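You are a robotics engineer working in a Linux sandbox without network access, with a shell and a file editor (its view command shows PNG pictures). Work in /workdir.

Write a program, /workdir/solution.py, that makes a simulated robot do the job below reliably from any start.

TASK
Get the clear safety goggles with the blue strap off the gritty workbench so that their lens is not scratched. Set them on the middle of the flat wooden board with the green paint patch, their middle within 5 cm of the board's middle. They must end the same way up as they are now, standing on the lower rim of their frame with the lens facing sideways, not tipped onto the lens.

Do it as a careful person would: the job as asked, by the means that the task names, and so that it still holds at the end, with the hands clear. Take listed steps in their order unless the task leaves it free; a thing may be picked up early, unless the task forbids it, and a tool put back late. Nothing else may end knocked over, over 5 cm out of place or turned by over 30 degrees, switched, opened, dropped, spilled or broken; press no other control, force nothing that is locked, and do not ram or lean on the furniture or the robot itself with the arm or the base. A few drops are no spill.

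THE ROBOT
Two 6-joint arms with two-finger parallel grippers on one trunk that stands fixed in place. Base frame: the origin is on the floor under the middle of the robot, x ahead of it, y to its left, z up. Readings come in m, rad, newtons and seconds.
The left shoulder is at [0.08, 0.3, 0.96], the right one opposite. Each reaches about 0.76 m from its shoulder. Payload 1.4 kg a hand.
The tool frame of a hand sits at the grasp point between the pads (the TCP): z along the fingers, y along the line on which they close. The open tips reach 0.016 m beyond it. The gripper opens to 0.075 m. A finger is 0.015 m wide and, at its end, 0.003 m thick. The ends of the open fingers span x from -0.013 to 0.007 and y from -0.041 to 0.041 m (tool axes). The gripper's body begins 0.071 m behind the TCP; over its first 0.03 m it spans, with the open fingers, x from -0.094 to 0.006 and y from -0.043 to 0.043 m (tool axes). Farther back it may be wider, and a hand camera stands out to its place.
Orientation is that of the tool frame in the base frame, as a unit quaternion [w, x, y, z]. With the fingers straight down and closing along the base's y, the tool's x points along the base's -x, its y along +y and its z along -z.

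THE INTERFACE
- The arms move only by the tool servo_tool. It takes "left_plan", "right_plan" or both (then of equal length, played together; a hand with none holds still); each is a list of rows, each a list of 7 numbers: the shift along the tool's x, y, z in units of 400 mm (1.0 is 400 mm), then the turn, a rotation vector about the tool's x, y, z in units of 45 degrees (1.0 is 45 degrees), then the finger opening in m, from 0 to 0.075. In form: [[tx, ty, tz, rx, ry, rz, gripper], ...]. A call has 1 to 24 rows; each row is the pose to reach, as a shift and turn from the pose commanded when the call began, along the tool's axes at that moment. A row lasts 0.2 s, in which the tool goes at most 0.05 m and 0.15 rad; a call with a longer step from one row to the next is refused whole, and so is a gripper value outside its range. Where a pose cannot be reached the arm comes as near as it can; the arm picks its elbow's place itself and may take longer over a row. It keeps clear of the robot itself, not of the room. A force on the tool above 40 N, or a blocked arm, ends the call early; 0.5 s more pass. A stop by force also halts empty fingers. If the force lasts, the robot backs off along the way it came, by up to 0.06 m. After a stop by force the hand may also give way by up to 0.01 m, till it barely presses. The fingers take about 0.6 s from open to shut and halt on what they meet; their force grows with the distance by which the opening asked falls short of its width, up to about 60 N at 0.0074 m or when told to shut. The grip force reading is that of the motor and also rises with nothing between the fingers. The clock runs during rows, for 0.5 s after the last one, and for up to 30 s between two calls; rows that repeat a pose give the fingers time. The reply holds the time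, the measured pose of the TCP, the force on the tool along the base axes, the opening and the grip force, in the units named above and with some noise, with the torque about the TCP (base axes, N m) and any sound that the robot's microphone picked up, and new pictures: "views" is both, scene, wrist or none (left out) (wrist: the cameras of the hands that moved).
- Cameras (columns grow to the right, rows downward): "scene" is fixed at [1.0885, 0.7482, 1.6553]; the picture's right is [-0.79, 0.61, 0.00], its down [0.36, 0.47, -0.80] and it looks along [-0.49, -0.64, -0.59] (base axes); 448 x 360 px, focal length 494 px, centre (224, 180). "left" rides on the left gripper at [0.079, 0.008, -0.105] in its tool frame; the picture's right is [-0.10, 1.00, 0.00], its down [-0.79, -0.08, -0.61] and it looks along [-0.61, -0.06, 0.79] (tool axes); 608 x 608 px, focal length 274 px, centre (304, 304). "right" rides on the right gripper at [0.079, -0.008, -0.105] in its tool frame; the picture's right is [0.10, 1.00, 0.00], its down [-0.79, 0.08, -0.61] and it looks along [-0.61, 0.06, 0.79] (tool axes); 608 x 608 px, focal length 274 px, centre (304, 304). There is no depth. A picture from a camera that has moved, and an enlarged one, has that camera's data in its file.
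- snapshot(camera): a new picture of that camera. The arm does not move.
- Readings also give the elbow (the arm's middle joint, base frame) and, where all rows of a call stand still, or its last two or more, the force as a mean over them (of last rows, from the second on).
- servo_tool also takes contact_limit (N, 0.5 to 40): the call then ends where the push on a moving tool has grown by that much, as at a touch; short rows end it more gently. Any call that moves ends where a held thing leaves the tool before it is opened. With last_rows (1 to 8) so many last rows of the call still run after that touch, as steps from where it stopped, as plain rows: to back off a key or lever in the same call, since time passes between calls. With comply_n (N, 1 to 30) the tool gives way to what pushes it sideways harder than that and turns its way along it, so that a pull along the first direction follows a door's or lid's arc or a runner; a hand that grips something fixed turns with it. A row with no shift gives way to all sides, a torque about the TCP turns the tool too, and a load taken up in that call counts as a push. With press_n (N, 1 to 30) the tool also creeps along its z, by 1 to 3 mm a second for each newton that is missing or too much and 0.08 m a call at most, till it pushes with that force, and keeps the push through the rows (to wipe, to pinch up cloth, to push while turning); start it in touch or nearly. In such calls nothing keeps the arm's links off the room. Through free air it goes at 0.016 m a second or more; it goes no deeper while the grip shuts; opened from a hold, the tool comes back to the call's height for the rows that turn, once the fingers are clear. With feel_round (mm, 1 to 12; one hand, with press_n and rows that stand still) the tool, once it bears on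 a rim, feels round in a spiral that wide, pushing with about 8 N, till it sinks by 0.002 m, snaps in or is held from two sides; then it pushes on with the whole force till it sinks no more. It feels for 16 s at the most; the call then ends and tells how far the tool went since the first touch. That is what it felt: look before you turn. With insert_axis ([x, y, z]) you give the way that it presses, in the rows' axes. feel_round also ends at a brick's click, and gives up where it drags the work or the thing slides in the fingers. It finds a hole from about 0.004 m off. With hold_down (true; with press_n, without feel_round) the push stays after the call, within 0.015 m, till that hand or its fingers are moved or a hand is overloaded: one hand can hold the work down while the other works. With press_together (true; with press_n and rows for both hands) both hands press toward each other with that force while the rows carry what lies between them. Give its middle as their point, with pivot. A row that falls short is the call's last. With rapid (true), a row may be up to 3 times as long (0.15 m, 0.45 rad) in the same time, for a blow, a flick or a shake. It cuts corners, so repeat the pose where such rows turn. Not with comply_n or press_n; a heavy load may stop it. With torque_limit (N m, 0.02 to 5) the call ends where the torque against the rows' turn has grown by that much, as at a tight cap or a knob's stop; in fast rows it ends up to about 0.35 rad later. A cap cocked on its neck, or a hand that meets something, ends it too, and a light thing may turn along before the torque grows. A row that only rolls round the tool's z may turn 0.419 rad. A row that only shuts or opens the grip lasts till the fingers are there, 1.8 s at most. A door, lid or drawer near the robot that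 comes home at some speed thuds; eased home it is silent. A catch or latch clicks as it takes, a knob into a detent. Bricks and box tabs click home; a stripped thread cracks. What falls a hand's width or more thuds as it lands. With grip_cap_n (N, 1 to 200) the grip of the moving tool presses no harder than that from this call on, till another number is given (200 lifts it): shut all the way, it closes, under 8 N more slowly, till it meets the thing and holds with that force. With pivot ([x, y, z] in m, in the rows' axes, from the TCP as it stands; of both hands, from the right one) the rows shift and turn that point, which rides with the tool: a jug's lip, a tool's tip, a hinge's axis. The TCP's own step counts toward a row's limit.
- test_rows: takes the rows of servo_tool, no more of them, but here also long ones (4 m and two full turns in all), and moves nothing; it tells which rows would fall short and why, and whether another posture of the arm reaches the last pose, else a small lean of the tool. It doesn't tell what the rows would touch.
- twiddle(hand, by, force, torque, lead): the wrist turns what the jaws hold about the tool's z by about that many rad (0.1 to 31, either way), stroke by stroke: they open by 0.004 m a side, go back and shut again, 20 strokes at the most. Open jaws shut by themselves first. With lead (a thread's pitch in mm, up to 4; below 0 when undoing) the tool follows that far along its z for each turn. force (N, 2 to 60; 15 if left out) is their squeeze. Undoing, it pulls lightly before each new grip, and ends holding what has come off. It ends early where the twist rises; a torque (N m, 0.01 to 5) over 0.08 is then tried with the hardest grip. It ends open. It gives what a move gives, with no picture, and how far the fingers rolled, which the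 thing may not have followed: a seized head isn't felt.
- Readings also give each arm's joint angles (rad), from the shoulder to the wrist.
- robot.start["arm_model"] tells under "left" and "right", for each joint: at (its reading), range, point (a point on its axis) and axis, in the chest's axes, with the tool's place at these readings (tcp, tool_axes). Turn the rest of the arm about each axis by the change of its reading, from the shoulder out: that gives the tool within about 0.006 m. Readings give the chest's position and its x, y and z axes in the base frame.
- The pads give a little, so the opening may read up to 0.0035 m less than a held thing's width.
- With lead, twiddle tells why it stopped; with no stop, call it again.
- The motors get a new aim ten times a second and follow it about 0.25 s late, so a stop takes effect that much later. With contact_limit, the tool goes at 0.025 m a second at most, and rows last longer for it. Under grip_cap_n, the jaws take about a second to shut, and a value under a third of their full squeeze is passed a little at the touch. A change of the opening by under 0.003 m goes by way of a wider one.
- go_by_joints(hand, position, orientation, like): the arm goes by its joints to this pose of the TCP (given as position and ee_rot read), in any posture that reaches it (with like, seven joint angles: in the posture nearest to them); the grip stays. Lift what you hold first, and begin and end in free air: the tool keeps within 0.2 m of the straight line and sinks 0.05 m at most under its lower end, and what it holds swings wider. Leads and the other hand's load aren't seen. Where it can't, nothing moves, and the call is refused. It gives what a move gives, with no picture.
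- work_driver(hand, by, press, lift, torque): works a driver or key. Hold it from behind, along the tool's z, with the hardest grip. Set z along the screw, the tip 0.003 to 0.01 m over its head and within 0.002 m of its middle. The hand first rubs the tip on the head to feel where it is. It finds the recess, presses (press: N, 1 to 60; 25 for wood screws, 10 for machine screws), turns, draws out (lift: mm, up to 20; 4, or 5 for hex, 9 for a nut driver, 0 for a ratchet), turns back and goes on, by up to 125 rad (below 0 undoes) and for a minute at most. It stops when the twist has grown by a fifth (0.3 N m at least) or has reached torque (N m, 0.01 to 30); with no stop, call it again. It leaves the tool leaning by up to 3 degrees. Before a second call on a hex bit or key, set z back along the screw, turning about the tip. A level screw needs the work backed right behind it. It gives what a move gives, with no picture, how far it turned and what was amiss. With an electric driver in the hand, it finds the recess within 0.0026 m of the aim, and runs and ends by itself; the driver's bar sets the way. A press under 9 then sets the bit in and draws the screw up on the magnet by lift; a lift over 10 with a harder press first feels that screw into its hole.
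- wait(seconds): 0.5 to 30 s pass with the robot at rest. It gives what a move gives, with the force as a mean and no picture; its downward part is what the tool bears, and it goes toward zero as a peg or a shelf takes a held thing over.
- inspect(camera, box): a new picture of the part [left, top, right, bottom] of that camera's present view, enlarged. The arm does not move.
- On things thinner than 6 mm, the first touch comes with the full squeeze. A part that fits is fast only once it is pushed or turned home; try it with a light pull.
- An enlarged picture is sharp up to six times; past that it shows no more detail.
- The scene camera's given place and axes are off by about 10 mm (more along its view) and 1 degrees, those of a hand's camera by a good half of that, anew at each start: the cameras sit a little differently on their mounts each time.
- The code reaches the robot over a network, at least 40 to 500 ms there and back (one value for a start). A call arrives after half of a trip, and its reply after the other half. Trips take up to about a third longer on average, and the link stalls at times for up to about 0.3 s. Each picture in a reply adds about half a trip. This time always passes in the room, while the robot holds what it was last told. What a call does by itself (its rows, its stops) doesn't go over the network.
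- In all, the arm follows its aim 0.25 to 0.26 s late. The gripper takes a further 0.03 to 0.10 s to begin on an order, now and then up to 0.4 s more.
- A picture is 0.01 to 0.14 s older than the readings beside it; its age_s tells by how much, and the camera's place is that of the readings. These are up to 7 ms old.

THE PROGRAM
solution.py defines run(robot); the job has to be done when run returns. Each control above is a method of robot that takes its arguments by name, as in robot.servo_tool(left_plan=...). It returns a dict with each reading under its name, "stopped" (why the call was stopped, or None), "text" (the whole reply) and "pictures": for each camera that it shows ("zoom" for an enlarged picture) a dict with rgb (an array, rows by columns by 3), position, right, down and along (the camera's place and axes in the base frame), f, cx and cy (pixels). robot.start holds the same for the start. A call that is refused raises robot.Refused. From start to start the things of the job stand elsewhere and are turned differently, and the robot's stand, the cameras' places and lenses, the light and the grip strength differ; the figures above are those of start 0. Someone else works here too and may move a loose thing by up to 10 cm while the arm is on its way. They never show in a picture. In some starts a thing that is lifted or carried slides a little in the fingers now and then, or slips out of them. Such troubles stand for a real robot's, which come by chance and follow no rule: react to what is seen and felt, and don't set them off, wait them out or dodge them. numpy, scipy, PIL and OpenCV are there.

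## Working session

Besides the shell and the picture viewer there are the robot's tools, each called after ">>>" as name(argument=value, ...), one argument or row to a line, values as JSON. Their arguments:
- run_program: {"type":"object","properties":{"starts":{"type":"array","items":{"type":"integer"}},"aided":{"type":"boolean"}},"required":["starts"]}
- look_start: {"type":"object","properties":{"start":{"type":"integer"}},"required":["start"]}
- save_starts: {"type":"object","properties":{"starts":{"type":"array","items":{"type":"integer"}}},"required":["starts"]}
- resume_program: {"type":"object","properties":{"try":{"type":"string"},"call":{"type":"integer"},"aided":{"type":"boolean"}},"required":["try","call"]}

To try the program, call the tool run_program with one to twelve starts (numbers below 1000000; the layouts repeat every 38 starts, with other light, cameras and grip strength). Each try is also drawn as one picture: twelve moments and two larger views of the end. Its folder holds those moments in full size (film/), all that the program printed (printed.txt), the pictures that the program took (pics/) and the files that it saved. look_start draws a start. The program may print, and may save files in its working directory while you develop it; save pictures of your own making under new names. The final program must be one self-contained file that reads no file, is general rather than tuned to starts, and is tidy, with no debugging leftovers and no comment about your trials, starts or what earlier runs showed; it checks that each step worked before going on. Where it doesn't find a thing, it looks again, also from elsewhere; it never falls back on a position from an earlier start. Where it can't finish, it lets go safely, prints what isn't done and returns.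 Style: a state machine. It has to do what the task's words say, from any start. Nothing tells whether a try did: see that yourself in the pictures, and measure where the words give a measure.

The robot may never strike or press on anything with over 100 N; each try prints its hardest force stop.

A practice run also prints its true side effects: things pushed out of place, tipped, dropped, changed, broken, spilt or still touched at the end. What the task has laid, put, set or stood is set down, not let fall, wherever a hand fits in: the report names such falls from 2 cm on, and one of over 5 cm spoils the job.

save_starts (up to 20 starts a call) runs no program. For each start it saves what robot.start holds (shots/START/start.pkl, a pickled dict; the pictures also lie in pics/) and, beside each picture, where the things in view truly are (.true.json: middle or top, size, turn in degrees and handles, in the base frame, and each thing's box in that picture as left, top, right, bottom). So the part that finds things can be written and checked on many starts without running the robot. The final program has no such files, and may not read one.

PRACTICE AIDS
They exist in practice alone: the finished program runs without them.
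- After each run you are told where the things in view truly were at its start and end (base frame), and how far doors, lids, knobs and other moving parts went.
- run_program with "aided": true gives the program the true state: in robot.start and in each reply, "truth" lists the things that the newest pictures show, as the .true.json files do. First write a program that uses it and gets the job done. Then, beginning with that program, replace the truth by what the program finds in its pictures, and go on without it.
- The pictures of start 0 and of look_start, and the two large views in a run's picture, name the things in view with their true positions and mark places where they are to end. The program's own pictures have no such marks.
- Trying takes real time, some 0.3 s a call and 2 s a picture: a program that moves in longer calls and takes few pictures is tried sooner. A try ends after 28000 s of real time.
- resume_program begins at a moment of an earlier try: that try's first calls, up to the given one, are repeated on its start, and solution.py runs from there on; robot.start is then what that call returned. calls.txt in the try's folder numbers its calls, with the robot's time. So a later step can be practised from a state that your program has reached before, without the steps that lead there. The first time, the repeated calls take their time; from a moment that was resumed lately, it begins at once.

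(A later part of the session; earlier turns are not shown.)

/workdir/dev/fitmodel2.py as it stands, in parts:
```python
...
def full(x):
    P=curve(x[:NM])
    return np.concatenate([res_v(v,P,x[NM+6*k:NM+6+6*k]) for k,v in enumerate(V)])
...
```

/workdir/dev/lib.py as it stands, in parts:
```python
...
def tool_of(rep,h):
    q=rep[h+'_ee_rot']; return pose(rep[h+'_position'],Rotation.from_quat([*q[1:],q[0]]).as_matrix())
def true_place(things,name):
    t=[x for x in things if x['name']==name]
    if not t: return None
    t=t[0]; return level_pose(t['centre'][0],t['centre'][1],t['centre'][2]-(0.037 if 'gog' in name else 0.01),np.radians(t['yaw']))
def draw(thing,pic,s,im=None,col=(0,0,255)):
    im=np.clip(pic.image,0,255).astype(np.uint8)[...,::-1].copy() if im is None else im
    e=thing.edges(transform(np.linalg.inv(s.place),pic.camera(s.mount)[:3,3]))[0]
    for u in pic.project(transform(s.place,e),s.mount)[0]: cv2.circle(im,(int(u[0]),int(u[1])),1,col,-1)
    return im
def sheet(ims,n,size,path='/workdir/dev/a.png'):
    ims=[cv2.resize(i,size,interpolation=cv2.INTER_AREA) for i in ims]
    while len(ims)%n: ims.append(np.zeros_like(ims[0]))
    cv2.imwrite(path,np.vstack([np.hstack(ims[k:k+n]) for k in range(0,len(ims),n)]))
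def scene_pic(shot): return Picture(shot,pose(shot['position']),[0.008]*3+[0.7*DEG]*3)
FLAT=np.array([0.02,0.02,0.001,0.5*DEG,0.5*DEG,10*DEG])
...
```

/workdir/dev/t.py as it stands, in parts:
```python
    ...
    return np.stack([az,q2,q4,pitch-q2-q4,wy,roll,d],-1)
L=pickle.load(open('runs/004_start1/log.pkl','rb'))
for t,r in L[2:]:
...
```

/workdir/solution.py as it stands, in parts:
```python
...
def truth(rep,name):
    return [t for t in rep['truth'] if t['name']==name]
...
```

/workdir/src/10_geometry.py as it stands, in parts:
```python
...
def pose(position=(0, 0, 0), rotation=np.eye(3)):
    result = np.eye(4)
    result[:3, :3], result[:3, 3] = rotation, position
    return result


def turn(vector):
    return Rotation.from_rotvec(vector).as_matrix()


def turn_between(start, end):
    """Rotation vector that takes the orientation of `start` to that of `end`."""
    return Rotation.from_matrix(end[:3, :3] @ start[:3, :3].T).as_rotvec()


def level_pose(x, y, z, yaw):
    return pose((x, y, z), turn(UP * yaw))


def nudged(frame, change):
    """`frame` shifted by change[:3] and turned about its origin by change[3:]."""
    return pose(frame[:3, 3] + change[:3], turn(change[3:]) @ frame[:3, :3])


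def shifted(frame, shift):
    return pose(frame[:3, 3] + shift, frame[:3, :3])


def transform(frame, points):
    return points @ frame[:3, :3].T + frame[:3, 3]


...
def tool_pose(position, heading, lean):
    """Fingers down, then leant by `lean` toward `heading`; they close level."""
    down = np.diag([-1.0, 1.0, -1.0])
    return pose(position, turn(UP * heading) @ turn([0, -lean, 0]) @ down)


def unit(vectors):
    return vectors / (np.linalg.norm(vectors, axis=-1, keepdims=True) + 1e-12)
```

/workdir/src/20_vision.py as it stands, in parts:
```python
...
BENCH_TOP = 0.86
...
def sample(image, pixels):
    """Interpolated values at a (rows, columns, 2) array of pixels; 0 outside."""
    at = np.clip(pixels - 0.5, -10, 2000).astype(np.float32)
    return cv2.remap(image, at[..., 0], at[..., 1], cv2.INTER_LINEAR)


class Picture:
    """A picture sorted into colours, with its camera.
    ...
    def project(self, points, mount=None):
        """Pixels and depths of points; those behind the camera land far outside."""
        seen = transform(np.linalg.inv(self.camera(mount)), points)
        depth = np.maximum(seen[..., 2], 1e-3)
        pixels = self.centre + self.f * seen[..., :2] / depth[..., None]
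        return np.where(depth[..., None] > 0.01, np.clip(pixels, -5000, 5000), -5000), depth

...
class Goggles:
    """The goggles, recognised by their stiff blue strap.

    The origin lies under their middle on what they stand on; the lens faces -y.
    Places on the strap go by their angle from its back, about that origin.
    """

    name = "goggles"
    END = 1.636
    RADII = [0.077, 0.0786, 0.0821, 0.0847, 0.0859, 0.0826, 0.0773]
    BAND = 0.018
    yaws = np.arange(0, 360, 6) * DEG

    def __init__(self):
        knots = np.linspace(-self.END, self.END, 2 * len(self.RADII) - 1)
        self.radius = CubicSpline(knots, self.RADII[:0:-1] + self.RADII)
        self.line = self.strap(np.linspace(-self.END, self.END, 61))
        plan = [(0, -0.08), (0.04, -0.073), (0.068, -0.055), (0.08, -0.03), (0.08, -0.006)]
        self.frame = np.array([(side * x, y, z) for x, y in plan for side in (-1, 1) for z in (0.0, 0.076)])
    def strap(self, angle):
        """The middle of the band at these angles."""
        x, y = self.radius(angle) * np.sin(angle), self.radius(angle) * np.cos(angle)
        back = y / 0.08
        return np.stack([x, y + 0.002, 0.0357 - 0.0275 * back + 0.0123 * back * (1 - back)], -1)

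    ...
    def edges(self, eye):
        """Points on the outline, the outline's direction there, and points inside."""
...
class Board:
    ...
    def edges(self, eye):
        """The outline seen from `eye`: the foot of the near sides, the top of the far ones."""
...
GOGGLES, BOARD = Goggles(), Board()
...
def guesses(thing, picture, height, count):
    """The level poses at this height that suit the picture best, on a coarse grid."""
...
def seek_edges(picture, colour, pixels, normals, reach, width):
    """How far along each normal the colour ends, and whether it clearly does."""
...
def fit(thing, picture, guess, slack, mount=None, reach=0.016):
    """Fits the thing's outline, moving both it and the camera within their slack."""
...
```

View /workdir/dev/a.png

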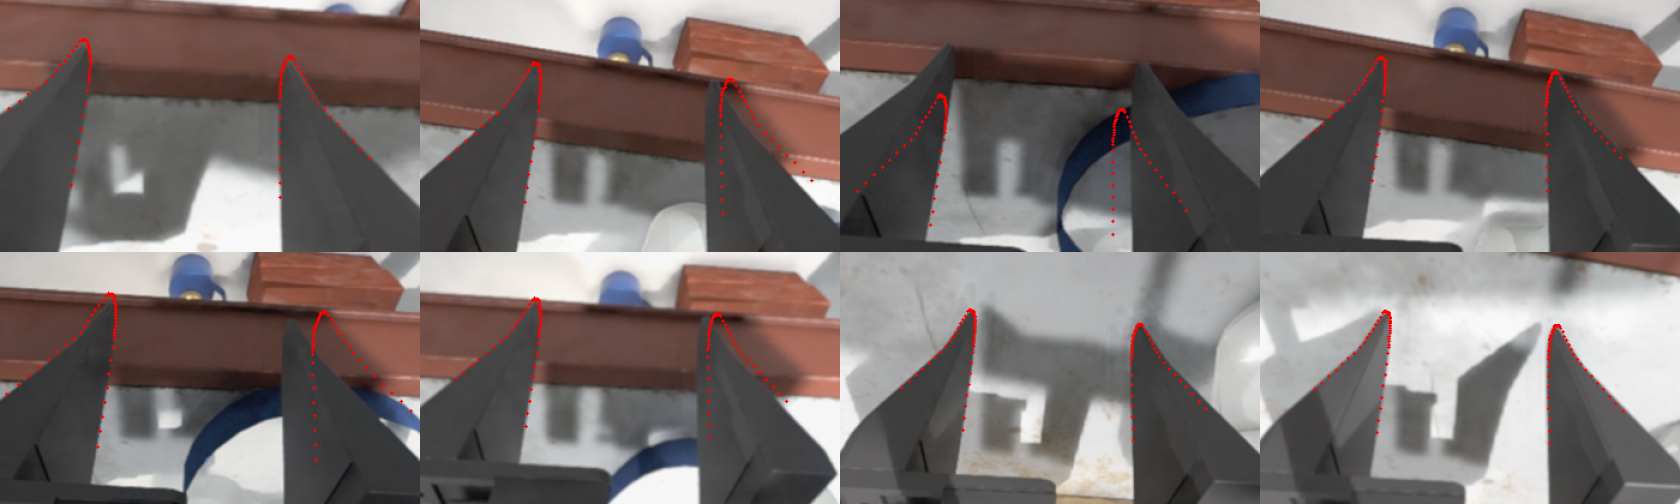

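```bash
cd /workdir && cat > src/25_mount.py <<'E'

FINGER_OUTLINE = np.array([(-0.032, 0, -0.0237), (-0.0093, 0, 0.0089), (-0.0012, 0, 0.0153), (0.0066, 0, 0.0148),
                           (0.006, 0.0028, 0.0166), (0.004, 0.0064, -0.0061), (0.002, 0.0178, -0.0311)])


def camera_offset(picture, opening):
    """Where a hand camera truly sits, from the outline of its dark fingers.

    Returns the shift from its given place in tool axes and the outline's contrast.
    """
    sides = np.diff(FINGER_OUTLINE, axis=0)
    steps = (np.arange(8)[:, None, None] + 0.5) / 8
    points = (FINGER_OUTLINE[:-1] + steps * sides).reshape(-1, 3) + [0, opening / 2, 0]
    along = np.tile(sides, (8, 1))
    points, along = np.r_[points, points * [1, -1, 1]], np.r_[along, along * [-1, 1, -1]]
    way = unit(picture.project(points + 0.01 * along, pose())[0] - picture.project(points, pose())[0])
    normals = np.c_[way[:, 1], -way[:, 0]]
    brightness = np.log(picture.image.max(2) + 10)
    best = np.zeros(3)
    for step, count, width in ((0.0015, 12, 3.0), (0.0004, 6, 1.2)):
        grid = np.arange(-count, count + 1) * step
        offsets = best + np.stack(np.meshgrid(grid, grid, grid), -1).reshape(-1, 3)
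        pixels = picture.project(points - offsets[:, None], pose())[0]
        contrast = np.clip(sample(brightness, pixels + width * normals)
                           - sample(brightness, pixels - width * normals), -0.3, 0.6).mean(1)
        best = offsets[np.argmax(contrast)]
    return best, contrast.max()

E
cat > dev/t_off.py <<'E'
exec(open('/workdir/dev/lib.py').read())
HAND=[0.004]*3+[3*DEG]*3
for s in [0,2,10,11,14,17,20,21,25,37]:
    L=pickle.load(open(f'runs/005_start{s}/log.pkl','rb')); out=[s]
    for t,r in L:
        if t in('start','park','over','side'):
            o,c=camera_offset(Picture(r['pictures']['right'],tool_of(r,'right'),HAND),r['right_opening']); out+=[t,np.round(o*1000,1),round(c,2)]
    print(*out)
S=sorted(int(os.path.basename(p)) for p in glob.glob('shots/*'))
A=[];y=[]
for s in S:
    d=pickle.load(open(f'shots/{s}/start.pkl','rb')); T=json.load(open(f'shots/{s}/pics/000_scene.true.json'))['things']
    pic=scene_pic(d['pictures']['scene']); tb=true_place(T,'old painted board'); tg=true_place(T,'safety goggles')
    b=fit(BOARD,pic,tb,[1e-4]*6,reach=0.03); pic.slack=np.array([1e-5]*6)
    g=fit(GOGGLES,pic,tg,FLAT,mount=b.mount)
    if g.match<0.75 or b.match<0.9: continue
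    ray=tg[:3,3]-b.mount[:3,3]; e=(g.place-tg)[:2,3]
    A.append(np.c_[tg[:2,0],tg[:2,1],-ray[:2]/ray[2]]); y.append(e)
A=np.vstack(A); y=np.concatenate(y); x=np.linalg.lstsq(A,y,rcond=None)[0]; r=y-A@x
print('offset x,y,z mm',x*1000,'+-',np.sqrt(np.diag(np.linalg.inv(A.T@A)))*r.std()*1000,'resid',r.std()*1000,len(y)//2)
E
python3 dev/t_off.py
```

```text
0 start [ 5.6  0.4 -6.6] 0.36 park [ 4.9  0.4 -6. ] 0.47 over [ 4.5  0.  -5.6] 0.51 side [ 4.9  0.  -6. ] 0.46
2 start [-6.3  3.   8.6] 0.46 park [-6.   2.6  8.3] 0.45 over [-6.3  3.   8.9] 0.45 side [-5.2  2.2  8.2] 0.43
10 start [-7.5  0.4  4.2] 0.51 park [-7.5  0.4  3. ] 0.46 over [-7.9  0.4  4.2] 0.51 side [-7.1  0.4  3.7] 0.45
11 start [ 3.4 -2.6  5.2] 0.47 park [ 3.8 -3.   5.1] 0.46 over [ 4.1 -2.2  4.6] 0.5 side [ 4.5 -2.6  3.4] 0.45
14 start [ 1.9  0.  -8.2] 0.43 park [ 1.1  0.  -7.4] 0.46 over [ 1.1  0.4 -7. ] 0.51 side [ 1.9  0.8 -8.6] 0.43
17 start [ 8.3 -0.4 -1.2] 0.3 park [ 7.5 -1.1  0.7] 0.57 over [ 7.5 -0.7  0.4] 0.55 side [ 7.8 -1.1  0.1] 0.51
20 start [-1.1  3.   1.9] 0.46 park [-1.1  3.4  2.6] 0.46 over [-1.1  3.4  2.6] 0.49 side [-0.8  3.   2.4] 0.45
21 start [-0.7  1.5 -7.8] 0.42 park [-0.7  1.5 -7.2] 0.44 over [-0.8  1.9 -6.6] 0.53 side [ 0.   2.2 -7.5] 0.48
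25 start [-2.2 -5.3 -2.7] 0.45 park [-2.2 -5.3 -2.4] 0.41 over [-1.1 -4.5 -2.6] 0.51 side [-1.1 -4.9 -3. ] 0.44
37 start [3.4 6.4 3.7] 0.45 park [3.4 6.4 4.4] 0.43 over [3.8 6.4 4. ] 0.52 side [3.7 6.4 3.5] 0.46
offset x,y,z mm [ 0.64521218 -0.85542923  0.48574014] +- [0.42718448 0.40017944 0.51914964] resid 1.7375049058087129 19
```

```bash
cd /workdir && cat > dev/t_shape.py <<'E'
exec(open('/workdir/dev/lib.py').read())
HAND=[0.004]*3+[3*DEG]*3
V=[]
for run,tags in [(f'005_start{s}',('zoomg','over','side')) for s in [0,2,10,11,14,17,20,21,25,37]]+[('004_start1',('look',)),('006_start16',('pre','pre2','at')),('006_start17',('pre','pre2','at'))]:
    L=pickle.load(open(f'runs/{run}/log.pkl','rb'))
    r=L[0][1]; off=max((camera_offset(Picture(r['pictures']['right'],tool_of(r,'right'),HAND),r['right_opening']) for t,r in L if t in('over','look','pre')),key=lambda o:o[1])[0]
    for t,r in L:
        if t not in tags: continue
        tp=true_place(r['truth'],'safety goggles')
        if tp is None: continue
        pic=scene_pic(r['pictures']['zoom']) if t=='zoomg' else Picture(r['pictures']['right'],tool_of(r,'right'),HAND,off)
        s=fit(GOGGLES,pic,tp,[0.0005]*3+[0.3*DEG]*3,reach=0.025); V.append([run,t,pic,tp,s])
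class G2(Goggles):
    def __init__(s,m):
        s.RADII=list(m[:7]); s.END=m[7]; s.m=m; s.BAND=m[11]; Goggles.__init__(s)
    def strap(s,a):
        x,y=s.radius(a)*np.sin(a),s.radius(a)*np.cos(a); b=y/0.08
        return np.stack([x,y+0.001,s.m[8]+s.m[9]*b+s.m[10]*b*(1-b)],-1)
m=np.r_[Goggles.RADII,Goggles.END,0.036,-0.0275,0.0123,0.018]
for it in range(5):
    G=G2(m); H=np.zeros((12,12)); gv=np.zeros(12)
    for v in V:
        run,t,pic,tp,s=v; s=v[4]=fit(G,pic,tp,[0.0005]*3+[0.3*DEG]*3,reach=0.025)
        if s.match<0.6: continue
        P=lambda G,q:pic.project(transform(tp,G.edges(None)[0]),nudged(s.mount@np.linalg.inv(np.eye(4)),q))
        tp=s.place; z=np.zeros(6); px,dep=P(G,z); loc,al,inn=G.edges(None)
        way=unit(pic.project(transform(tp,loc+0.001*al),s.mount)[0]-px); n=np.c_[-way[:,1],way[:,0]]
        w=((px-pic.project(transform(tp,inn),s.mount)[0])*n).sum(1); n*=np.sign(w)[:,None]
        sc=pic.f/dep
        e,ok=seek_edges(pic,pic.blue,px,n,max(3,round(0.003*np.median(sc))),abs(w))
        J=np.stack([((P(G2(m+1e-5*np.eye(12)[k]),z)[0]-px)*n).sum(1)/1e-5 for k in range(12)]+[((P(G,1e-5*np.eye(6)[k])[0]-px)*n).sum(1)/1e-5 for k in range(6)],1)
        W=ok/(1+(e/sc/0.001)**2)**2/(0.0015*sc)**2
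        A=J.T@(J*W[:,None]); b=J.T@(W*e); cur=np.r_[s.mount[:3,3]-pic.mount[:3,3],turn_between(pic.mount,s.mount)]
        A[12:,12:]+=np.diag(1/pic.slack**2); b[12:]-=cur/pic.slack**2
        K=A[:12,12:]@np.linalg.inv(A[12:,12:]); H+=A[:12,:12]-K@A[12:,:12]; gv+=b[:12]-K@b[12:]
    # the back of the band touches the bench
    c=lambda m:G2(m).strap(np.array(0.))[2]-m[11]/2; j=np.array([(c(m+1e-5*np.eye(12)[k])-c(m))/1e-5 for k in range(12)])
    H+=np.outer(j,j)/0.0003**2; gv-=j*c(m)/0.0003**2
    m=m+np.linalg.solve(H,gv)
print(repr(np.round(m,4)),G2(m).line.max(0))
ims=[]
for run,t,pic,tp,s in V:
    if t!='zoomg': print(run,t,round(s.match,2),np.round((s.mount-pic.mount)[:3,3]*1000),np.round(turn_between(pic.mount,s.mount)/DEG,1))
for run,t,pic,tp,s in sorted(V,key=lambda v:v[4].match)[:8]: ims.append(draw(G,pic,s)[80:480,100:560])
sheet(ims,4,(400,350))
E
python3 dev/t_shape.py
```

```text
array([ 0.0748,  0.0765,  0.0803,  0.0833,  0.0847,  0.0817,  0.0766,  1.6607,  0.0363, -0.0286,  0.0125,  0.0205]) [0.08027684 0.07584074 0.03756191]
005_start0 over 0.96 [-0. -1. -2.] [ 0.1  2.7 -2. ]
005_start0 side 0.99 [ 3.  1. -5.] [ 1.8  3.  -1.2]
005_start2 over 0.91 [ 0. -1. -0.] [-0.6  1.8 -1. ]
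005_start2 side 0.96 [ 1. -3. -2.] [-0.9  2.5 -1.3]
005_start10 over 0.88 [-0. -1.  3.] [ 0.8  1.2 -1.5]
005_start10 side 0.99 [-3. -1. -1.] [ 1.7  0.9 -1.3]
005_start11 over 0.77 [-1. -1.  1.] [ 1.2  1.  -0.2]
005_start11 side 0.94 [-1.  2. -0.] [-1.2  0.8 -0.1]
005_start14 over 0.0 [-0.  0. -0.] [0. 0. 0.]
005_start14 side 0.01 [-0.  0.  0.] [ 0.6 -0.4  0.8]
005_start17 over 0.87 [-0. -3. -1.] [-2.1 -1.8  4.8]
005_start17 side 0.99 [ 1. -3.  2.] [-3.9 -1.5  3. ]
005_start20 over 0.95 [-0. -0. -1.] [-2.4  2.5  0.2]
005_start20 side 0.92 [-3. -1. -4.] [-2.8  2.8 -1. ]
005_start21 over 0.88 [-1. -2. -2.] [-1.9  1.7  0.5]
005_start21 side 0.99 [-0. -4. -4.] [-1.   1.7 -0. ]
005_start25 over 0.92 [-0. -0.  0.] [-0.3  2.1 -0.3]
005_start25 side 0.99 [-2. -2. -3.] [-0.5  2.1 -1. ]
005_start37 over 0.9 [-1. -2. -0.] [-1.8  1.1  1. ]
005_start37 side 0.99 [-1. -2. -1.] [-3.2  1.2  0.4]
004_start1 look 0.99 [ 0. -1. -1.] [ 1.3 -2.5 -1.5]
004_start1 look 0.96 [ 0. -0.  1.] [ 1.7 -2.2 -1. ]
004_start1 look 0.97 [1. 0. 1.] [ 0.8 -1.6 -0.6]
004_start1 look 0.98 [-1. -1.  1.] [ 1.7 -2.4 -1.1]
004_start1 look 0.96 [0. 1. 1.] [ 1.  -1.9  0.6]
004_start1 look 0.93 [-0.  0.  2.] [-0.9 -0.7  0. ]
006_start16 pre 1.0 [-2.  3.  3.] [-1.2  0.   3.3]
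006_start16 pre2 1.0 [-2.  4.  3.] [-1.1 -0.   3. ]
006_start16 at 1.0 [-2.  3.  3.] [-0.8  0.1  2.8]
006_start17 pre 0.99 [ 0.  1. -0.] [ 0.2 -2.4  5.8]
006_start17 pre2 0.99 [2. 2. 1.] [ 0.4 -2.3  5.5]
006_start17 at 0.99 [3. 3. 2.] [ 1.  -2.8  3.9]
```

View /workdir/dev/a.png

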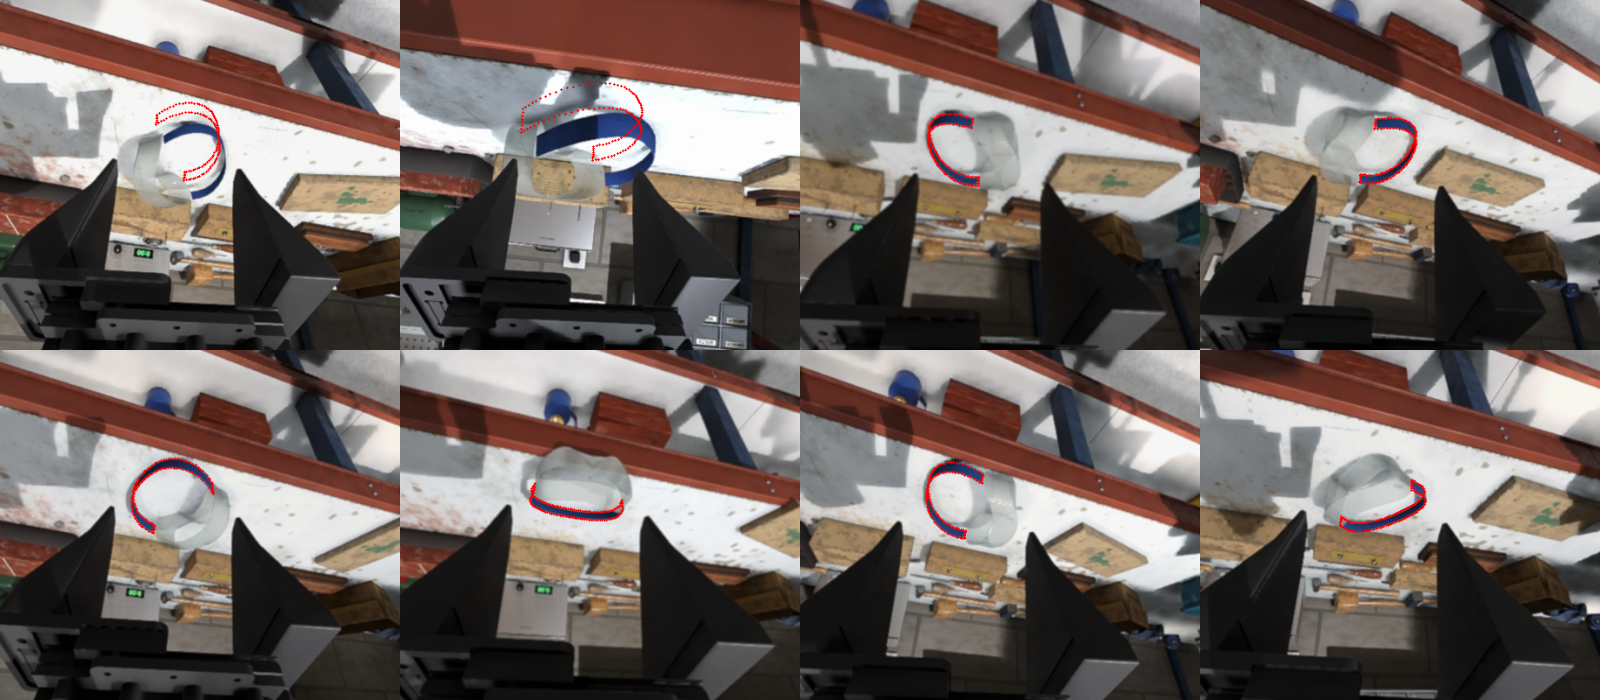

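```bash
cd /workdir && python3 - <<'E'
import re
s=open('src/20_vision.py').read()
s=s.replace("END = 1.636","END = 1.66").replace("[0.077, 0.0786, 0.0821, 0.0847, 0.0859, 0.0826, 0.0773]","[0.0748, 0.0765, 0.0803, 0.0833, 0.0847, 0.0817, 0.0766]").replace("BAND = 0.018","BAND = 0.0205")
s=s.replace("np.stack([x, y + 0.002, 0.0357 - 0.0275 * back + 0.0123 * back * (1 - back)], -1)","np.stack([x, y + 0.003, 0.0363 - 0.0286 * back + 0.0125 * back * (1 - back)], -1)")
open('src/20_vision.py','w').write(s)
E
cat > src/30_arm.py <<'E'

# ---------------------------------------------------------------------------
# The arms
# ---------------------------------------------------------------------------

BASES = {"left": np.array([0.06, 0.3, 0.96]), "right": np.array([0.06, -0.3, 0.96])}
UPPER_ARM, FOREARM, WRIST_LINK = 0.264, 0.2522, 0.074
WRIST = np.array([-0.044, 0.0, -0.1665])
WIDE_OPEN = 0.075


def wrapped(angle):
    return (angle + np.pi) % (2 * np.pi) - np.pi


def posture(hand, tools):
    """Base turn, shoulder, elbow bend, wrist pitch, wrist swing and roll for tool poses."""
    x, y, z = (tools[..., :3, k] for k in range(3))
    wrist = tools[..., :3, 3] + tools[..., :3, :3] @ WRIST - BASES[hand]
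    outward = unit(wrist * [1, 1, 0])
    pitch = np.pi - np.arctan2((z * outward).sum(-1), -z[..., 2])
    swing = np.arcsin(np.clip((z * np.cross(UP, outward)).sum(-1), -1, 1))
    normal = np.sin(pitch)[..., None] * UP - np.cos(pitch)[..., None] * outward
    roll = np.arctan2((normal * y).sum(-1), -(normal * x).sum(-1))
    out = (wrist * outward).sum(-1) - 0.02 - WRIST_LINK * np.sin(pitch)
    high = wrist[..., 2] - WRIST_LINK * np.cos(pitch)
    bend = np.arccos(np.clip((out ** 2 + high ** 2 - UPPER_ARM ** 2 - FOREARM ** 2) / (2 * UPPER_ARM * FOREARM), -1, 1))
    shoulder = np.arctan2(out, high) - np.arctan2(FOREARM * np.sin(bend), UPPER_ARM + FOREARM * np.cos(bend))
    return (np.arctan2(outward[..., 1], outward[..., 0]), shoulder, bend,
            pitch - shoulder - bend - 0.24, swing, roll)


def leeway(hand, tools):
    """How far (rad) the tightest joint stays from its end at these tool poses."""
    base, shoulder, bend, pitch, swing, roll = posture(hand, tools)
    return np.min([1.7 - abs(base), shoulder + 0.9, 0.6 * (bend - 0.3), 2.6 - bend,
                   1.536 - abs(pitch), 1.2 - abs(swing), 2.06 - abs(roll)], axis=0)


def spin_between(hand, start, end):
    """The turn about the vertical from one tool pose to another that the wrist can make."""
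    def unwound(tool):
        base = posture(hand, tool)[0]
        return base + wrapped(np.arctan2(-tool[0, 1], tool[1, 1]) - base)

    return unwound(end) - unwound(start)


def path(hand, start, end, count, about=np.zeros(3)):
    """Tool poses from `start` to `end`; the point `about` (tool axes) goes straight."""
    spin = spin_between(hand, start, end)
    rest = Rotation.from_matrix((turn(UP * spin) @ start[:3, :3]).T @ end[:3, :3]).as_rotvec()
    share = np.arange(1, count + 1)[:, None] / count
    poses = np.tile(np.eye(4), (count, 1, 1))
    poses[:, :3, :3] = turn(share * UP * spin) @ start[:3, :3] @ turn(share * rest)
    poses[:, :3, 3] = ((1 - share) * transform(start, about) + share * transform(end, about)
                       - poses[:, :3, :3] @ about)
    return poses


class Stopped(Exception):
    """A move ended early."""


class Arm:
    """One arm: its readings, what it was told, and how far its true pose is off."""

    def __init__(self, robot, hand):
        self.robot, self.hand = robot, hand
        self.note(robot.start)
        self.aim = self.read
        self.grip = WIDE_OPEN
        self.error = np.zeros(6)
        self.error_known = False
        self.camera_offset, self.finger_contrast = np.zeros(3), 0.0

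    def note(self, reply):
        w, x, y, z = reply[self.hand + "_ee_rot"]
        self.read = pose(reply[self.hand + "_position"], Rotation.from_quat([x, y, z, w]).as_matrix())
        self.opening = reply[self.hand + "_opening"]

    @property
    def tool(self):
        """The best guess at the tool's true pose."""
        return nudged(self.read, self.error)

    def play(self, aims, **options):
        """Goes through these commanded poses and raises Stopped where a call ends early."""
        for first in range(0, len(aims), 24):
            part = aims[first:first + 24]
            steps = np.linalg.inv(self.aim) @ part
            rows = np.c_[steps[:, :3, 3] / 0.4, Rotation.from_matrix(steps[:, :3, :3]).as_rotvec() / (45 * DEG),
                         np.full(len(part), self.grip)]
            reply = self.robot.servo_tool(**{self.hand + "_plan": rows.tolist()}, **options)
            self.note(reply)
            distance, angle = gap(part[-1], self.read)
            self.aim = self.read if reply["stopped"] or distance > 0.03 or angle > 8 * DEG else part[-1]
            if reply["stopped"]:
                raise Stopped(reply["stopped"])

    def go(self, target, speed=0.035, about=np.zeros(3), keep_lag=False):
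        """Moves the tool to `target`; with keep_lag the soft joints' present lag is allowed for."""
        end = nudged(target, -self.error)
        if keep_lag:
            end = nudged(end, np.r_[self.aim[:3, 3] - self.read[:3, 3], turn_between(self.read, self.aim)])
        probe = [self.aim, *path(self.hand, self.aim, end, 8, about)]
        distance, angle = 8 * np.max([gap(a, b) for a, b in zip(probe, probe[1:])], axis=0)
        count = int(max(distance / speed, angle / (3.5 * speed))) + 1
        self.play(np.r_[path(self.hand, self.aim, end, count, about), [end]])

    def settle(self, target, tolerance=0.002, tries=2):
        """Works off what the soft joints left of the way to `target`."""
        for _ in range(tries):
            distance, angle = gap(self.tool, target)
            if distance > tolerance or angle > 1.5 * DEG:
                self.go(target, speed=0.01, keep_lag=True)

    def set_grip(self, opening, **options):
        self.grip = opening
        self.play(np.array([self.aim] * 3), **options)

    def look(self):
        """A new picture of the hand's camera, which is placed by the fingers seen in it."""
        shot = self.robot.snapshot(camera=self.hand)["pictures"][self.hand]
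        if self.finger_contrast < 0.45 and self.opening > 0.03:
            offset, contrast = camera_offset(Picture(shot, self.read, np.ones(6)), self.opening)
            if contrast > max(self.finger_contrast, 0.25):
                self.camera_offset, self.finger_contrast = offset, contrast
        picture = Picture(shot, self.read, [0.004] * 3 + [(1.5 if self.error_known else 4) * DEG] * 3,
                          self.camera_offset)
        picture.mount = self.tool
        return picture

    def learn(self, sighting):
        """Takes over the tool's pose from a fit in a picture of this hand."""
        shift = np.clip(sighting.mount[:3, 3] - self.read[:3, 3], -0.012, 0.012)
        self.error, self.error_known = np.r_[shift, turn_between(self.read, sighting.mount)], True

E
cat > dev/rec.py <<'E'

import pickle
class Rec:
    """development only: records every call"""
    def __init__(s,robot): s.r=robot; s.start=robot.start; s.Refused=robot.Refused; s.log=[('start',{},robot.start)]; s.truth={}; s.note(robot.start)
    def note(s,rep):
        for t in rep.get('truth') or []: s.truth[t['name']]=t
    def __getattr__(s,n):
        def call(**kw):
            rep=getattr(s.r,n)(**kw); s.log.append((n,kw,rep)); s.note(rep); return rep
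        return call
    def place(s,name='safety goggles'):
        t=s.truth[name]; return level_pose(t['centre'][0],t['centre'][1],t['centre'][2]-(0.037 if 'gog' in name else 0.01),np.radians(t['yaw']))
    def save(s): pickle.dump(s.log,open('log.pkl','wb'))
OUT=[]
def say(*a):
    OUT.append(' '.join(str(x) for x in a)); open('out.txt','w').write('\n'.join(OUT)+'\n')
np.set_printoptions(suppress=True,linewidth=200)
def diff(a,b):
    "b in a's axes"
    d=np.linalg.inv(a)@b
    return str(np.round(d[:3,3]*1000).astype(int))+str(np.round(Rotation.from_matrix(d[:3,:3]).as_rotvec()/DEG,1))
E
cat > dev/exp_grip.py <<'E'

FLAT=np.array([0.01,0.01,0.001,0.5*DEG,0.5*DEG,5*DEG])
def grip_pose(a,way,lean):
    p=GOGGLES.strap(np.array(a)); t=(GOGGLES.strap(np.array(a+0.01))-p)*way
    low=0.016*np.cos(lean)+0.007*np.sin(lean)
    p[2]=max(p[2],low+0.004)
    return tool_pose(p,np.arctan2(t[1],t[0]),lean)
def see(arm,guess,slack=FLAT,learn=True):
    pic=arm.look(); s=fit(GOGGLES,pic,guess,slack,reach=0.025)
    if s.match<0.7 and learn:
        s=max([s]+[fit(GOGGLES,pic,g,FLAT) for g in guesses(GOGGLES,pic,BENCH_TOP,3)],key=lambda f:f.match)
    if learn: arm.learn(s)
    return s
def run(robot):
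    robot=Rec(robot); arm=Arm(robot,'right')
    arm.go(shifted(arm.tool,UP*0.11))
    home=robot.place(); home[0,3]-=0.01
    try:
      for deg in (78,68,58,48,38,26,13,0,-13,-26,-38,-48,-58,-68,-78):
        a=deg*DEG; g=robot.place(); best=None
        for way in (1,-1):
            toward=way*np.sign(a)>0
            for lean in np.array([0,10,20,30,40])*DEG:
                if abs(deg)>45 and ((toward and lean<25*DEG) or (not toward and lean>15*DEG)): continue
                G=grip_pose(a,way,lean); m=min(leeway('right',g@G),leeway('right',shifted(g@G,UP*(0.97-(g@G)[2,3]))))
                sc=min(m,0.15)-0.05*lean
                if best is None or sc>best[0]: best=(sc,G,toward,lean)
        sc,G,toward,lean=best
        if sc<0: say(deg,'unreachable'); continue
        arm.grip=0.045
        T=g@G; arm.go(shifted(T,UP*(0.975-T[2,3])))
        s=see(arm,g); robot_g=robot.place()
        if gap(robot_g,g)[0]>0.01: s=see(arm,robot_g)
        arm.go(shifted(s.place@G,UP*0.03),speed=0.02,keep_lag=True)
        s=see(arm,s.place); T=s.place@G
        arm.go(T,speed=0.01,keep_lag=True); arm.settle(T)
        s=see(arm,s.place); before=robot.place(); e0=diff(G,np.linalg.inv(s.relative))
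        arm.set_grip(0.0); op=arm.opening
        s2=see(arm,s.place,[0.01]*3+[6*DEG]*3,False); after=robot.place()
        arm.go(shifted(arm.tool,UP*0.035),speed=0.012,keep_lag=True)
        s3=see(arm,arm.tool@s2.relative,[0.006]*3+[5*DEG]*3,False)
        say(deg,'toward' if toward else 'away',round(lean/DEG),'at',e0,round(s.match,2),'| open',op,'moved',diff(before,after),'| shut',diff(G,np.linalg.inv(s2.relative)),round(s2.match,2),'| lifted',diff(G,np.linalg.inv(s3.relative)),round(s3.match,2),arm.opening,'tilt',robot.truth['safety goggles']['tilt'])
        T=home@np.linalg.inv(s3.relative)
        arm.go(shifted(T,UP*0.02),speed=0.012); arm.go(T,speed=0.008); arm.settle(T)
        arm.set_grip(0.035); arm.go(shifted(arm.tool,UP*0.085),speed=0.02)
        robot.snapshot(camera='scene')
    finally:
        robot.save()
E
cat src/[0-9]*.py dev/rec.py dev/exp_grip.py > solution.py; python3 -c "import ast;ast.parse(open('solution.py').read())"
```

```text
(no output)
```

>>> run_program(
  starts=[13,7],
  aided=true,
)

```text
start 13: the program ran to its end; ended at 243 s after 222 calls; force stops 0; side effects: none; picture: runs/007_start13/film.png
truly, at the start (base frame, m): safety goggles middle [0.453, -0.194, 0.897], turned 1.0 degrees; old painted board middle [0.493, 0.107, 0.87], turned 171.0 degrees; oilstone middle [0.652, 0.23, 0.876], turned -90.0 degrees; big screwdriver middle [0.355, 0.592, 0.896], turned -172.0 degrees; paring chisel middle [0.735, 0.21, 0.87], turned 84.0 degrees; wide chisel middle [0.385, 0.646, 0.882], turned 178.0 degrees; pine block middle [0.655, -0.285, 0.895], turned -90.0 degrees; wedge carton middle [0.721, 0.443, 0.918], turned -111.0 degrees; oak chisel middle [0.388, 0.666, 0.901], turned 21.0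 degrees; orange pliers middle [0.411, 0.694, 0.899], turned -155.0 degrees; tool tub middle [0.384, 0.7, 0.902], turned -90.0 degrees; left screw thread middle [0.655, -0.005, 0.91], slid to -0.0075 (shut -0.008, open 0.0); left screw middle [0.655, -0.005, 0.917], turned to -1080.0 degrees (shut -1080.0, open 0.0); mortise chisel middle [0.46, 0.7, 0.888], turned -162.0 degrees; right screw middle [0.655, -0.085, 0.909], turned to 0.0 degrees (shut -1080.0, open 0.0); grey bolster middle [0.5, 0.714, 0.914], turned -99.0 degrees
truly, at the end (base frame, m): safety goggles middle [0.445, -0.186, 0.897], turned 4.0 degrees; old painted board middle [0.493, 0.107, 0.87], turned 171.0 degrees; oilstone middle [0.652, 0.23, 0.876], turned -90.0 degrees; big screwdriver middle [0.355, 0.592, 0.896], turned -172.0 degrees; right screw middle [0.655, -0.085, 0.909], turned to 0.0 degrees (shut -1080.0, open 0.0); pine block middle [0.655, -0.285, 0.895], turned -90.0 degrees; beech block with a brass plate middle [0.655, -0.045, 0.883], turned -90.0 degrees; left screw middle [0.655, -0.005, 0.917], turned to -1080.0 degrees (shut -1080.0, open 0.0); left screw thread middle [0.655, -0.005, 0.91], slid to -0.0075 (shut -0.008, open 0.0); paring chisel middle [0.735, 0.21, 0.87], turned 84.0 degrees; wide chisel middle [0.385, 0.646, 0.882], turned 178.0 degrees; wedge carton middle [0.721, 0.443, 0.918], turned -111.0 degrees; oak chisel middle [0.388, 0.666, 0.901], turned 21.0 degrees; orange pliers middle [0.411, 0.694, 0.899], turned -155.0 degrees; centre punch middle [0.748, -0.215, 0.865], turned -66.0 degrees; tool tub middle [0.384, 0.7, 0.902], turned -90.0 degrees
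truly, parts that move: left screw thread slides from -8 (shut) to 0 (open) mm: -7.5 at the start, -7.5 to -7.5 on the way, -7.5 at the end; left screw turns from -1080 (shut) to 0 (open) degrees: -1080 at the start, -1080 to -1080 on the way, -1080 at the end; right screw turns from -1080 (shut) to 0 (open) degrees: 0 at the start, 0 to 0 on the way, 0 at the end; nail slides from 0 (shut) to 29 (open) mm: 0 at the start, 0 to 0 on the way, 0 at the end

start 7: the program crashed; ended at 165 s after 153 calls; force stops 0; side effects: none; picture: runs/007_start7/film.png
truly, at the start (base frame, m): safety goggles middle [0.43, -0.223, 0.897], turned 87.0 degrees; old painted board middle [0.464, 0.056, 0.87], turned -23.0 degrees; oilstone middle [0.652, 0.23, 0.876], turned -90.0 degrees; paring chisel middle [0.735, 0.21, 0.87], turned 84.0 degrees; pine block middle [0.655, -0.285, 0.895], turned -90.0 degrees; wedge carton middle [0.721, 0.443, 0.918], turned -111.0 degrees; left screw thread middle [0.655, -0.005, 0.91], slid to -0.0075 (shut -0.008, open 0.0); left screw middle [0.655, -0.005, 0.917], turned to -1080.0 degrees (shut -1080.0, open 0.0); right screw middle [0.655, -0.085, 0.909], turned to 0.0 degrees (shut -1080.0, open 0.0); marked pine rail middle [0.815, 0.2, 0.88], turned -90.0 degrees; beech block with a brass plate middle [0.655, -0.045, 0.883], turned -90.0 degrees; oil can middle [0.5, -0.32, 0.533], turned 70.0 degrees; centre punch middle [0.748, -0.215, 0.865], turned -66.0 degrees
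truly, at the end (base frame, m): safety goggles middle [0.41, -0.225, 0.897], turned 88.0 degrees; old painted board middle [0.464, 0.056, 0.87], turned -23.0 degrees; oilstone middle [0.652, 0.23, 0.876], turned -90.0 degrees; pine block middle [0.655, -0.285, 0.895], turned -90.0 degrees; paring chisel middle [0.735, 0.21, 0.87], turned 84.0 degrees; right screw middle [0.655, -0.085, 0.909], turned to 0.0 degrees (shut -1080.0, open 0.0); wedge carton middle [0.721, 0.443, 0.918], turned -111.0 degrees; beech block with a brass plate middle [0.655, -0.045, 0.883], turned -90.0 degrees; left screw thread middle [0.655, -0.005, 0.91], slid to -0.0075 (shut -0.008, open 0.0); left screw middle [0.655, -0.005, 0.917], turned to -1080.0 degrees (shut -1080.0, open 0.0); tool tub middle [0.384, 0.7, 0.902], turned -90.0 degrees; centre punch middle [0.748, -0.215, 0.865], turned -66.0 degrees; marked pine rail middle [0.815, 0.2, 0.88], turned -90.0 degrees
truly, parts that move: left screw thread slides from -8 (shut) to 0 (open) mm: -7.5 at the start, -7.5 to -7.5 on the way, -7.5 at the end; left screw turns from -1080 (shut) to 0 (open) degrees: -1080 at the start, -1080 to -1080 on the way, -1080 at the end; right screw turns from -1080 (shut) to 0 (open) degrees: 0 at the start, 0 to 0 on the way, 0 at the end; nail slides from 0 (shut) to 29 (open) mm: 0 at the start, 0 to 0 on the way, 0 at the end
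Traceback (most recent call last):
  File "solution.py", line 600, in run
    arm.go(shifted(T,UP*0.02),speed=0.012); arm.go(T,speed=0.008); arm.settle(T)
    ~~~~~~^^^^^^^^^^^^^^^^^^^^^^^^^^^^^^^^
  File "solution.py", line 505, in go
    self.play(np.r_[path(self.hand, self.aim, end, count, about), [end]])
    ~~~~~~~~~^^^^^^^^^^^^^^^^^^^^^^^^^^^^^^^^^^^^^^^^^^^^^^^^^^^^^^^^^^^^
  File "solution.py", line 495, in play
    raise Stopped(reply["stopped"])
<run_path>.Stopped: stopped in row 1 (right hand): the held thing left the tool; the commanded pose is now the measured one
```

```bash
cd /workdir && cat runs/007_start13/out.txt; echo; cat runs/007_start7/out.txt; du -sh runs; df -h . | tail -1
```

```text
78 unreachable
68 unreachable
58 toward 40 at [ 2  0 -2][ 0.3  0.3 -0.3] 1.0 | open 0.0052 moved [ 4 -4  0][0. 0. 4.] | shut [ 5 -1 -4][0.7 0.7 0.8] 1.0 | lifted [ 5 -1 -4][1.1 0.5 0.5] 1.0 0.0052 tilt 1
48 toward 30 at [-1 -1  2][0.5 0.4 0.4] 1.0 | open 0.0049 moved [ 5 -2  1][0. 0. 3.] | shut [-1 -1  2][1.7 0.4 4.1] 1.0 | lifted [-1 -1  1][2.1 0.3 4.2] 1.0 0.0049 tilt 2
38 toward 20 at [-1 -1  0][-0.5  0.  -0.4] 1.0 | open 0.0041 moved [ 4 -5  0][0. 0. 4.] | shut [ 1 -1  1][1.1 0.2 3.1] 1.0 | lifted [-3 -1  2][3.2 0.3 5.4] 1.0 0.0041 tilt 1
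26 toward 20 at [1 1 1][0.1 0.5 0. ] 0.99 | open 0.004 moved [2 2 1][0. 0. 1.] | shut [-1 -2 -1][1.  1.1 3.5] 0.99 | lifted [-2 -2 -1][0.8 0.9 3.7] 1.0 0.004 tilt 1
13 toward 10 at [-2  0  1][-0.4  0.1 -0.6] 1.0 | open 0.0044 moved [ 3 -2  0][0. 0. 2.] | shut [-3 -2  4][0.9 0.9 3.4] 0.99 | lifted [-3 -2  4][1.3 0.9 3.6] 0.99 0.0043 tilt 1
0 away 10 at [-1  1 -2][-0.3  0.5 -1.4] 0.99 | open 0.0035 moved [6 3 2][0. 0. 5.] | shut [-1 -1  0][-0.   0.9  4.9] 0.99 | lifted [-1 -1  0][-0.5  0.7  4.8] 0.99 0.0035 tilt 2
-13 away 10 at [-1  2 -1][ 0.2  0.4 -0.4] 0.99 | open 0.004 moved [-3  3  2][ 0.  0. -1.] | shut [-1 -1  0][-0.7  0.8 -1.7] 0.99 | lifted [-2 -1  0][-1.   0.6 -1. ] 0.99 0.004 tilt 2
-26 away 10 at [0 1 1][ 0.1  0.6 -0.4] 0.99 | open 0.0044 moved [6 6 0][0. 0. 5.] | shut [ 0 -1  1][1.5 1.2 4.9] 0.99 | lifted [ 0 -1  1][1.4 1.2 5.1] 0.99 0.0044 tilt 1
-38 away 10 at [-1  0 -1][ 0.3  0.1 -0.5] 0.97 | open 0.0046 moved [1 4 1][0. 0. 2.] | shut [ 1 -1  0][-1.   0.2  0.9] 0.99 | lifted [ 0 -1  0][-0.9  0.2  0.9] 0.99 0.0046 tilt 1
-48 away 10 at [-1  0  0][0.1 0.5 0. ] 0.98 | open 0.0042 moved [2 3 0][0. 0. 3.] | shut [ 0 -1  0][-0.4  0.2  2.1] 0.99 | lifted [ 0 -1  0][0.5 0.3 2.5] 0.99 0.0042 tilt 3
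-58 away 0 at [-2 -2  0][-0.1  0.2 -0.5] 0.99 | open 0.0059 moved [1 4 1][0. 0. 2.] | shut [-1 -2  1][-1.8  0.9  1.9] 0.99 | lifted [-1 -2  1][-1.7  1.   1.9] 1.0 0.0059 tilt 1
-68 away 0 at [0 0 0][ 0.3  0.  -0.6] 1.0 | open 0.0046 moved [1 9 0][0. 0. 6.] | shut [-1 -1  3][0.6 1.1 4.7] 1.0 | lifted [ 0 -1  2][0.6 1.  5. ] 0.99 0.0046 tilt 2
-78 away 0 at [-1  0  0][-0.   0.6 -1.3] 1.0 | open 0.0053 moved [ 1 13  1][ 0.  0. 10.] | shut [-3 -1  2][-1.3  1.4  6.4] 1.0 | lifted [-3 -1  2][-1.   0.9  7.7] 0.99 0.0053 tilt 1

78 toward 30 at [ 0 -1 -2][-0.8 -0.4 -0.8] 1.0 | open 0.0037 moved [  2 -10   1][0. 0. 8.] | shut [ 0  0 -1][2.4 0.3 6.3] 1.0 | lifted [-1 -1  0][2.9 0.6 7. ] 1.0 0.0037 tilt 2
68 toward 30 at [-1 -2  1][-0.4  0.1 -0.5] 1.0 | open 0.0057 moved [ 2 -6  2][0. 0. 5.] | shut [ 1 -2  1][-1.8 -0.9  1.9] 1.0 | lifted [ 2 -1  0][-1.3 -0.2  2.6] 1.0 0.0057 tilt 3
58 toward 30 at [-2 -2 -1][ 0.4  0.2 -0. ] 1.0 | open 0.0049 moved [  7 -11   0][0. 0. 8.] | shut [ 1 -1  0][-0.3 -0.3  2.8] 1.0 | lifted [-17  -3  -9][-2.   0.5  6.3] 0.99 0.0041 tilt 2
48 toward 30 at [ 3 -1  0][-0.2  0.4  0.1] 1.0 | open 0.0044 moved [1 0 0][0. 0. 1.] | shut [ 3 -1  0][-0.4  0.5  0.8] 1.0 | lifted [ 3 -1  0][-0.4  0.5  0.7] 1.0 0.0044 tilt 2
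38 toward 0 at [-2 -1  1][-0.1  0.   0. ] 1.0 | open 0.0054 moved [ 13 -11   4][ 0.  0. 11.] | shut [ 6 -1  1][-2.1 -4.7  6.1] 1.0 | lifted [ 3 -1  1][-2.2 -4.6  7.4] 1.0 0.0054 tilt 4
26 toward 0 at [ 0 -2 -1][ 0.5 -0.3 -0.7] 0.99 | open 0.0056 moved [ 8 -3  2][0. 0. 7.] | shut [ 3 -3 -2][-2.1 -2.8  4.3] 0.98 | lifted [ 3 -3 -4][-3.9 -3.2  3.6] 0.99 0.0056 tilt 3
13 toward 0 at [ 2  0 -2][ 0.2 -0.6 -0.3] 0.98 | open 0.0039 moved [9 0 1][0. 0. 7.] | shut [ 5 -3  3][ 1.5 -2.6  2.2] 0.93 | lifted [ 5 -2 -2][-2.  -2.2  2.3] 0.95 0.0039 tilt 2
0 away 0 at [ 1 -2 -2][ 0.6 -0.8 -0.5] 0.97 | open 0.0038 moved [7 2 2][0. 0. 6.] | shut [ 2 -3  2][ 0.8 -0.9  3.7] 0.96 | lifted [ 2 -1 -1][-1.  -0.2  4.1] 0.98 0.0038 tilt 2
-13 away 0 at [1 0 2][ 0.1 -0.9 -1.4] 1.0 | open 0.0046 moved [-1  0  2][0. 0. 0.] | shut [-1 -1  3][-0.4 -1.3 -0.1] 0.99 | lifted [ -2  -5 -17][-3.  -4.8  1. ] 0.94 0.0001 tilt 0
439M	runs
/dev/vda        252G  2.0G   80G   3% /
```

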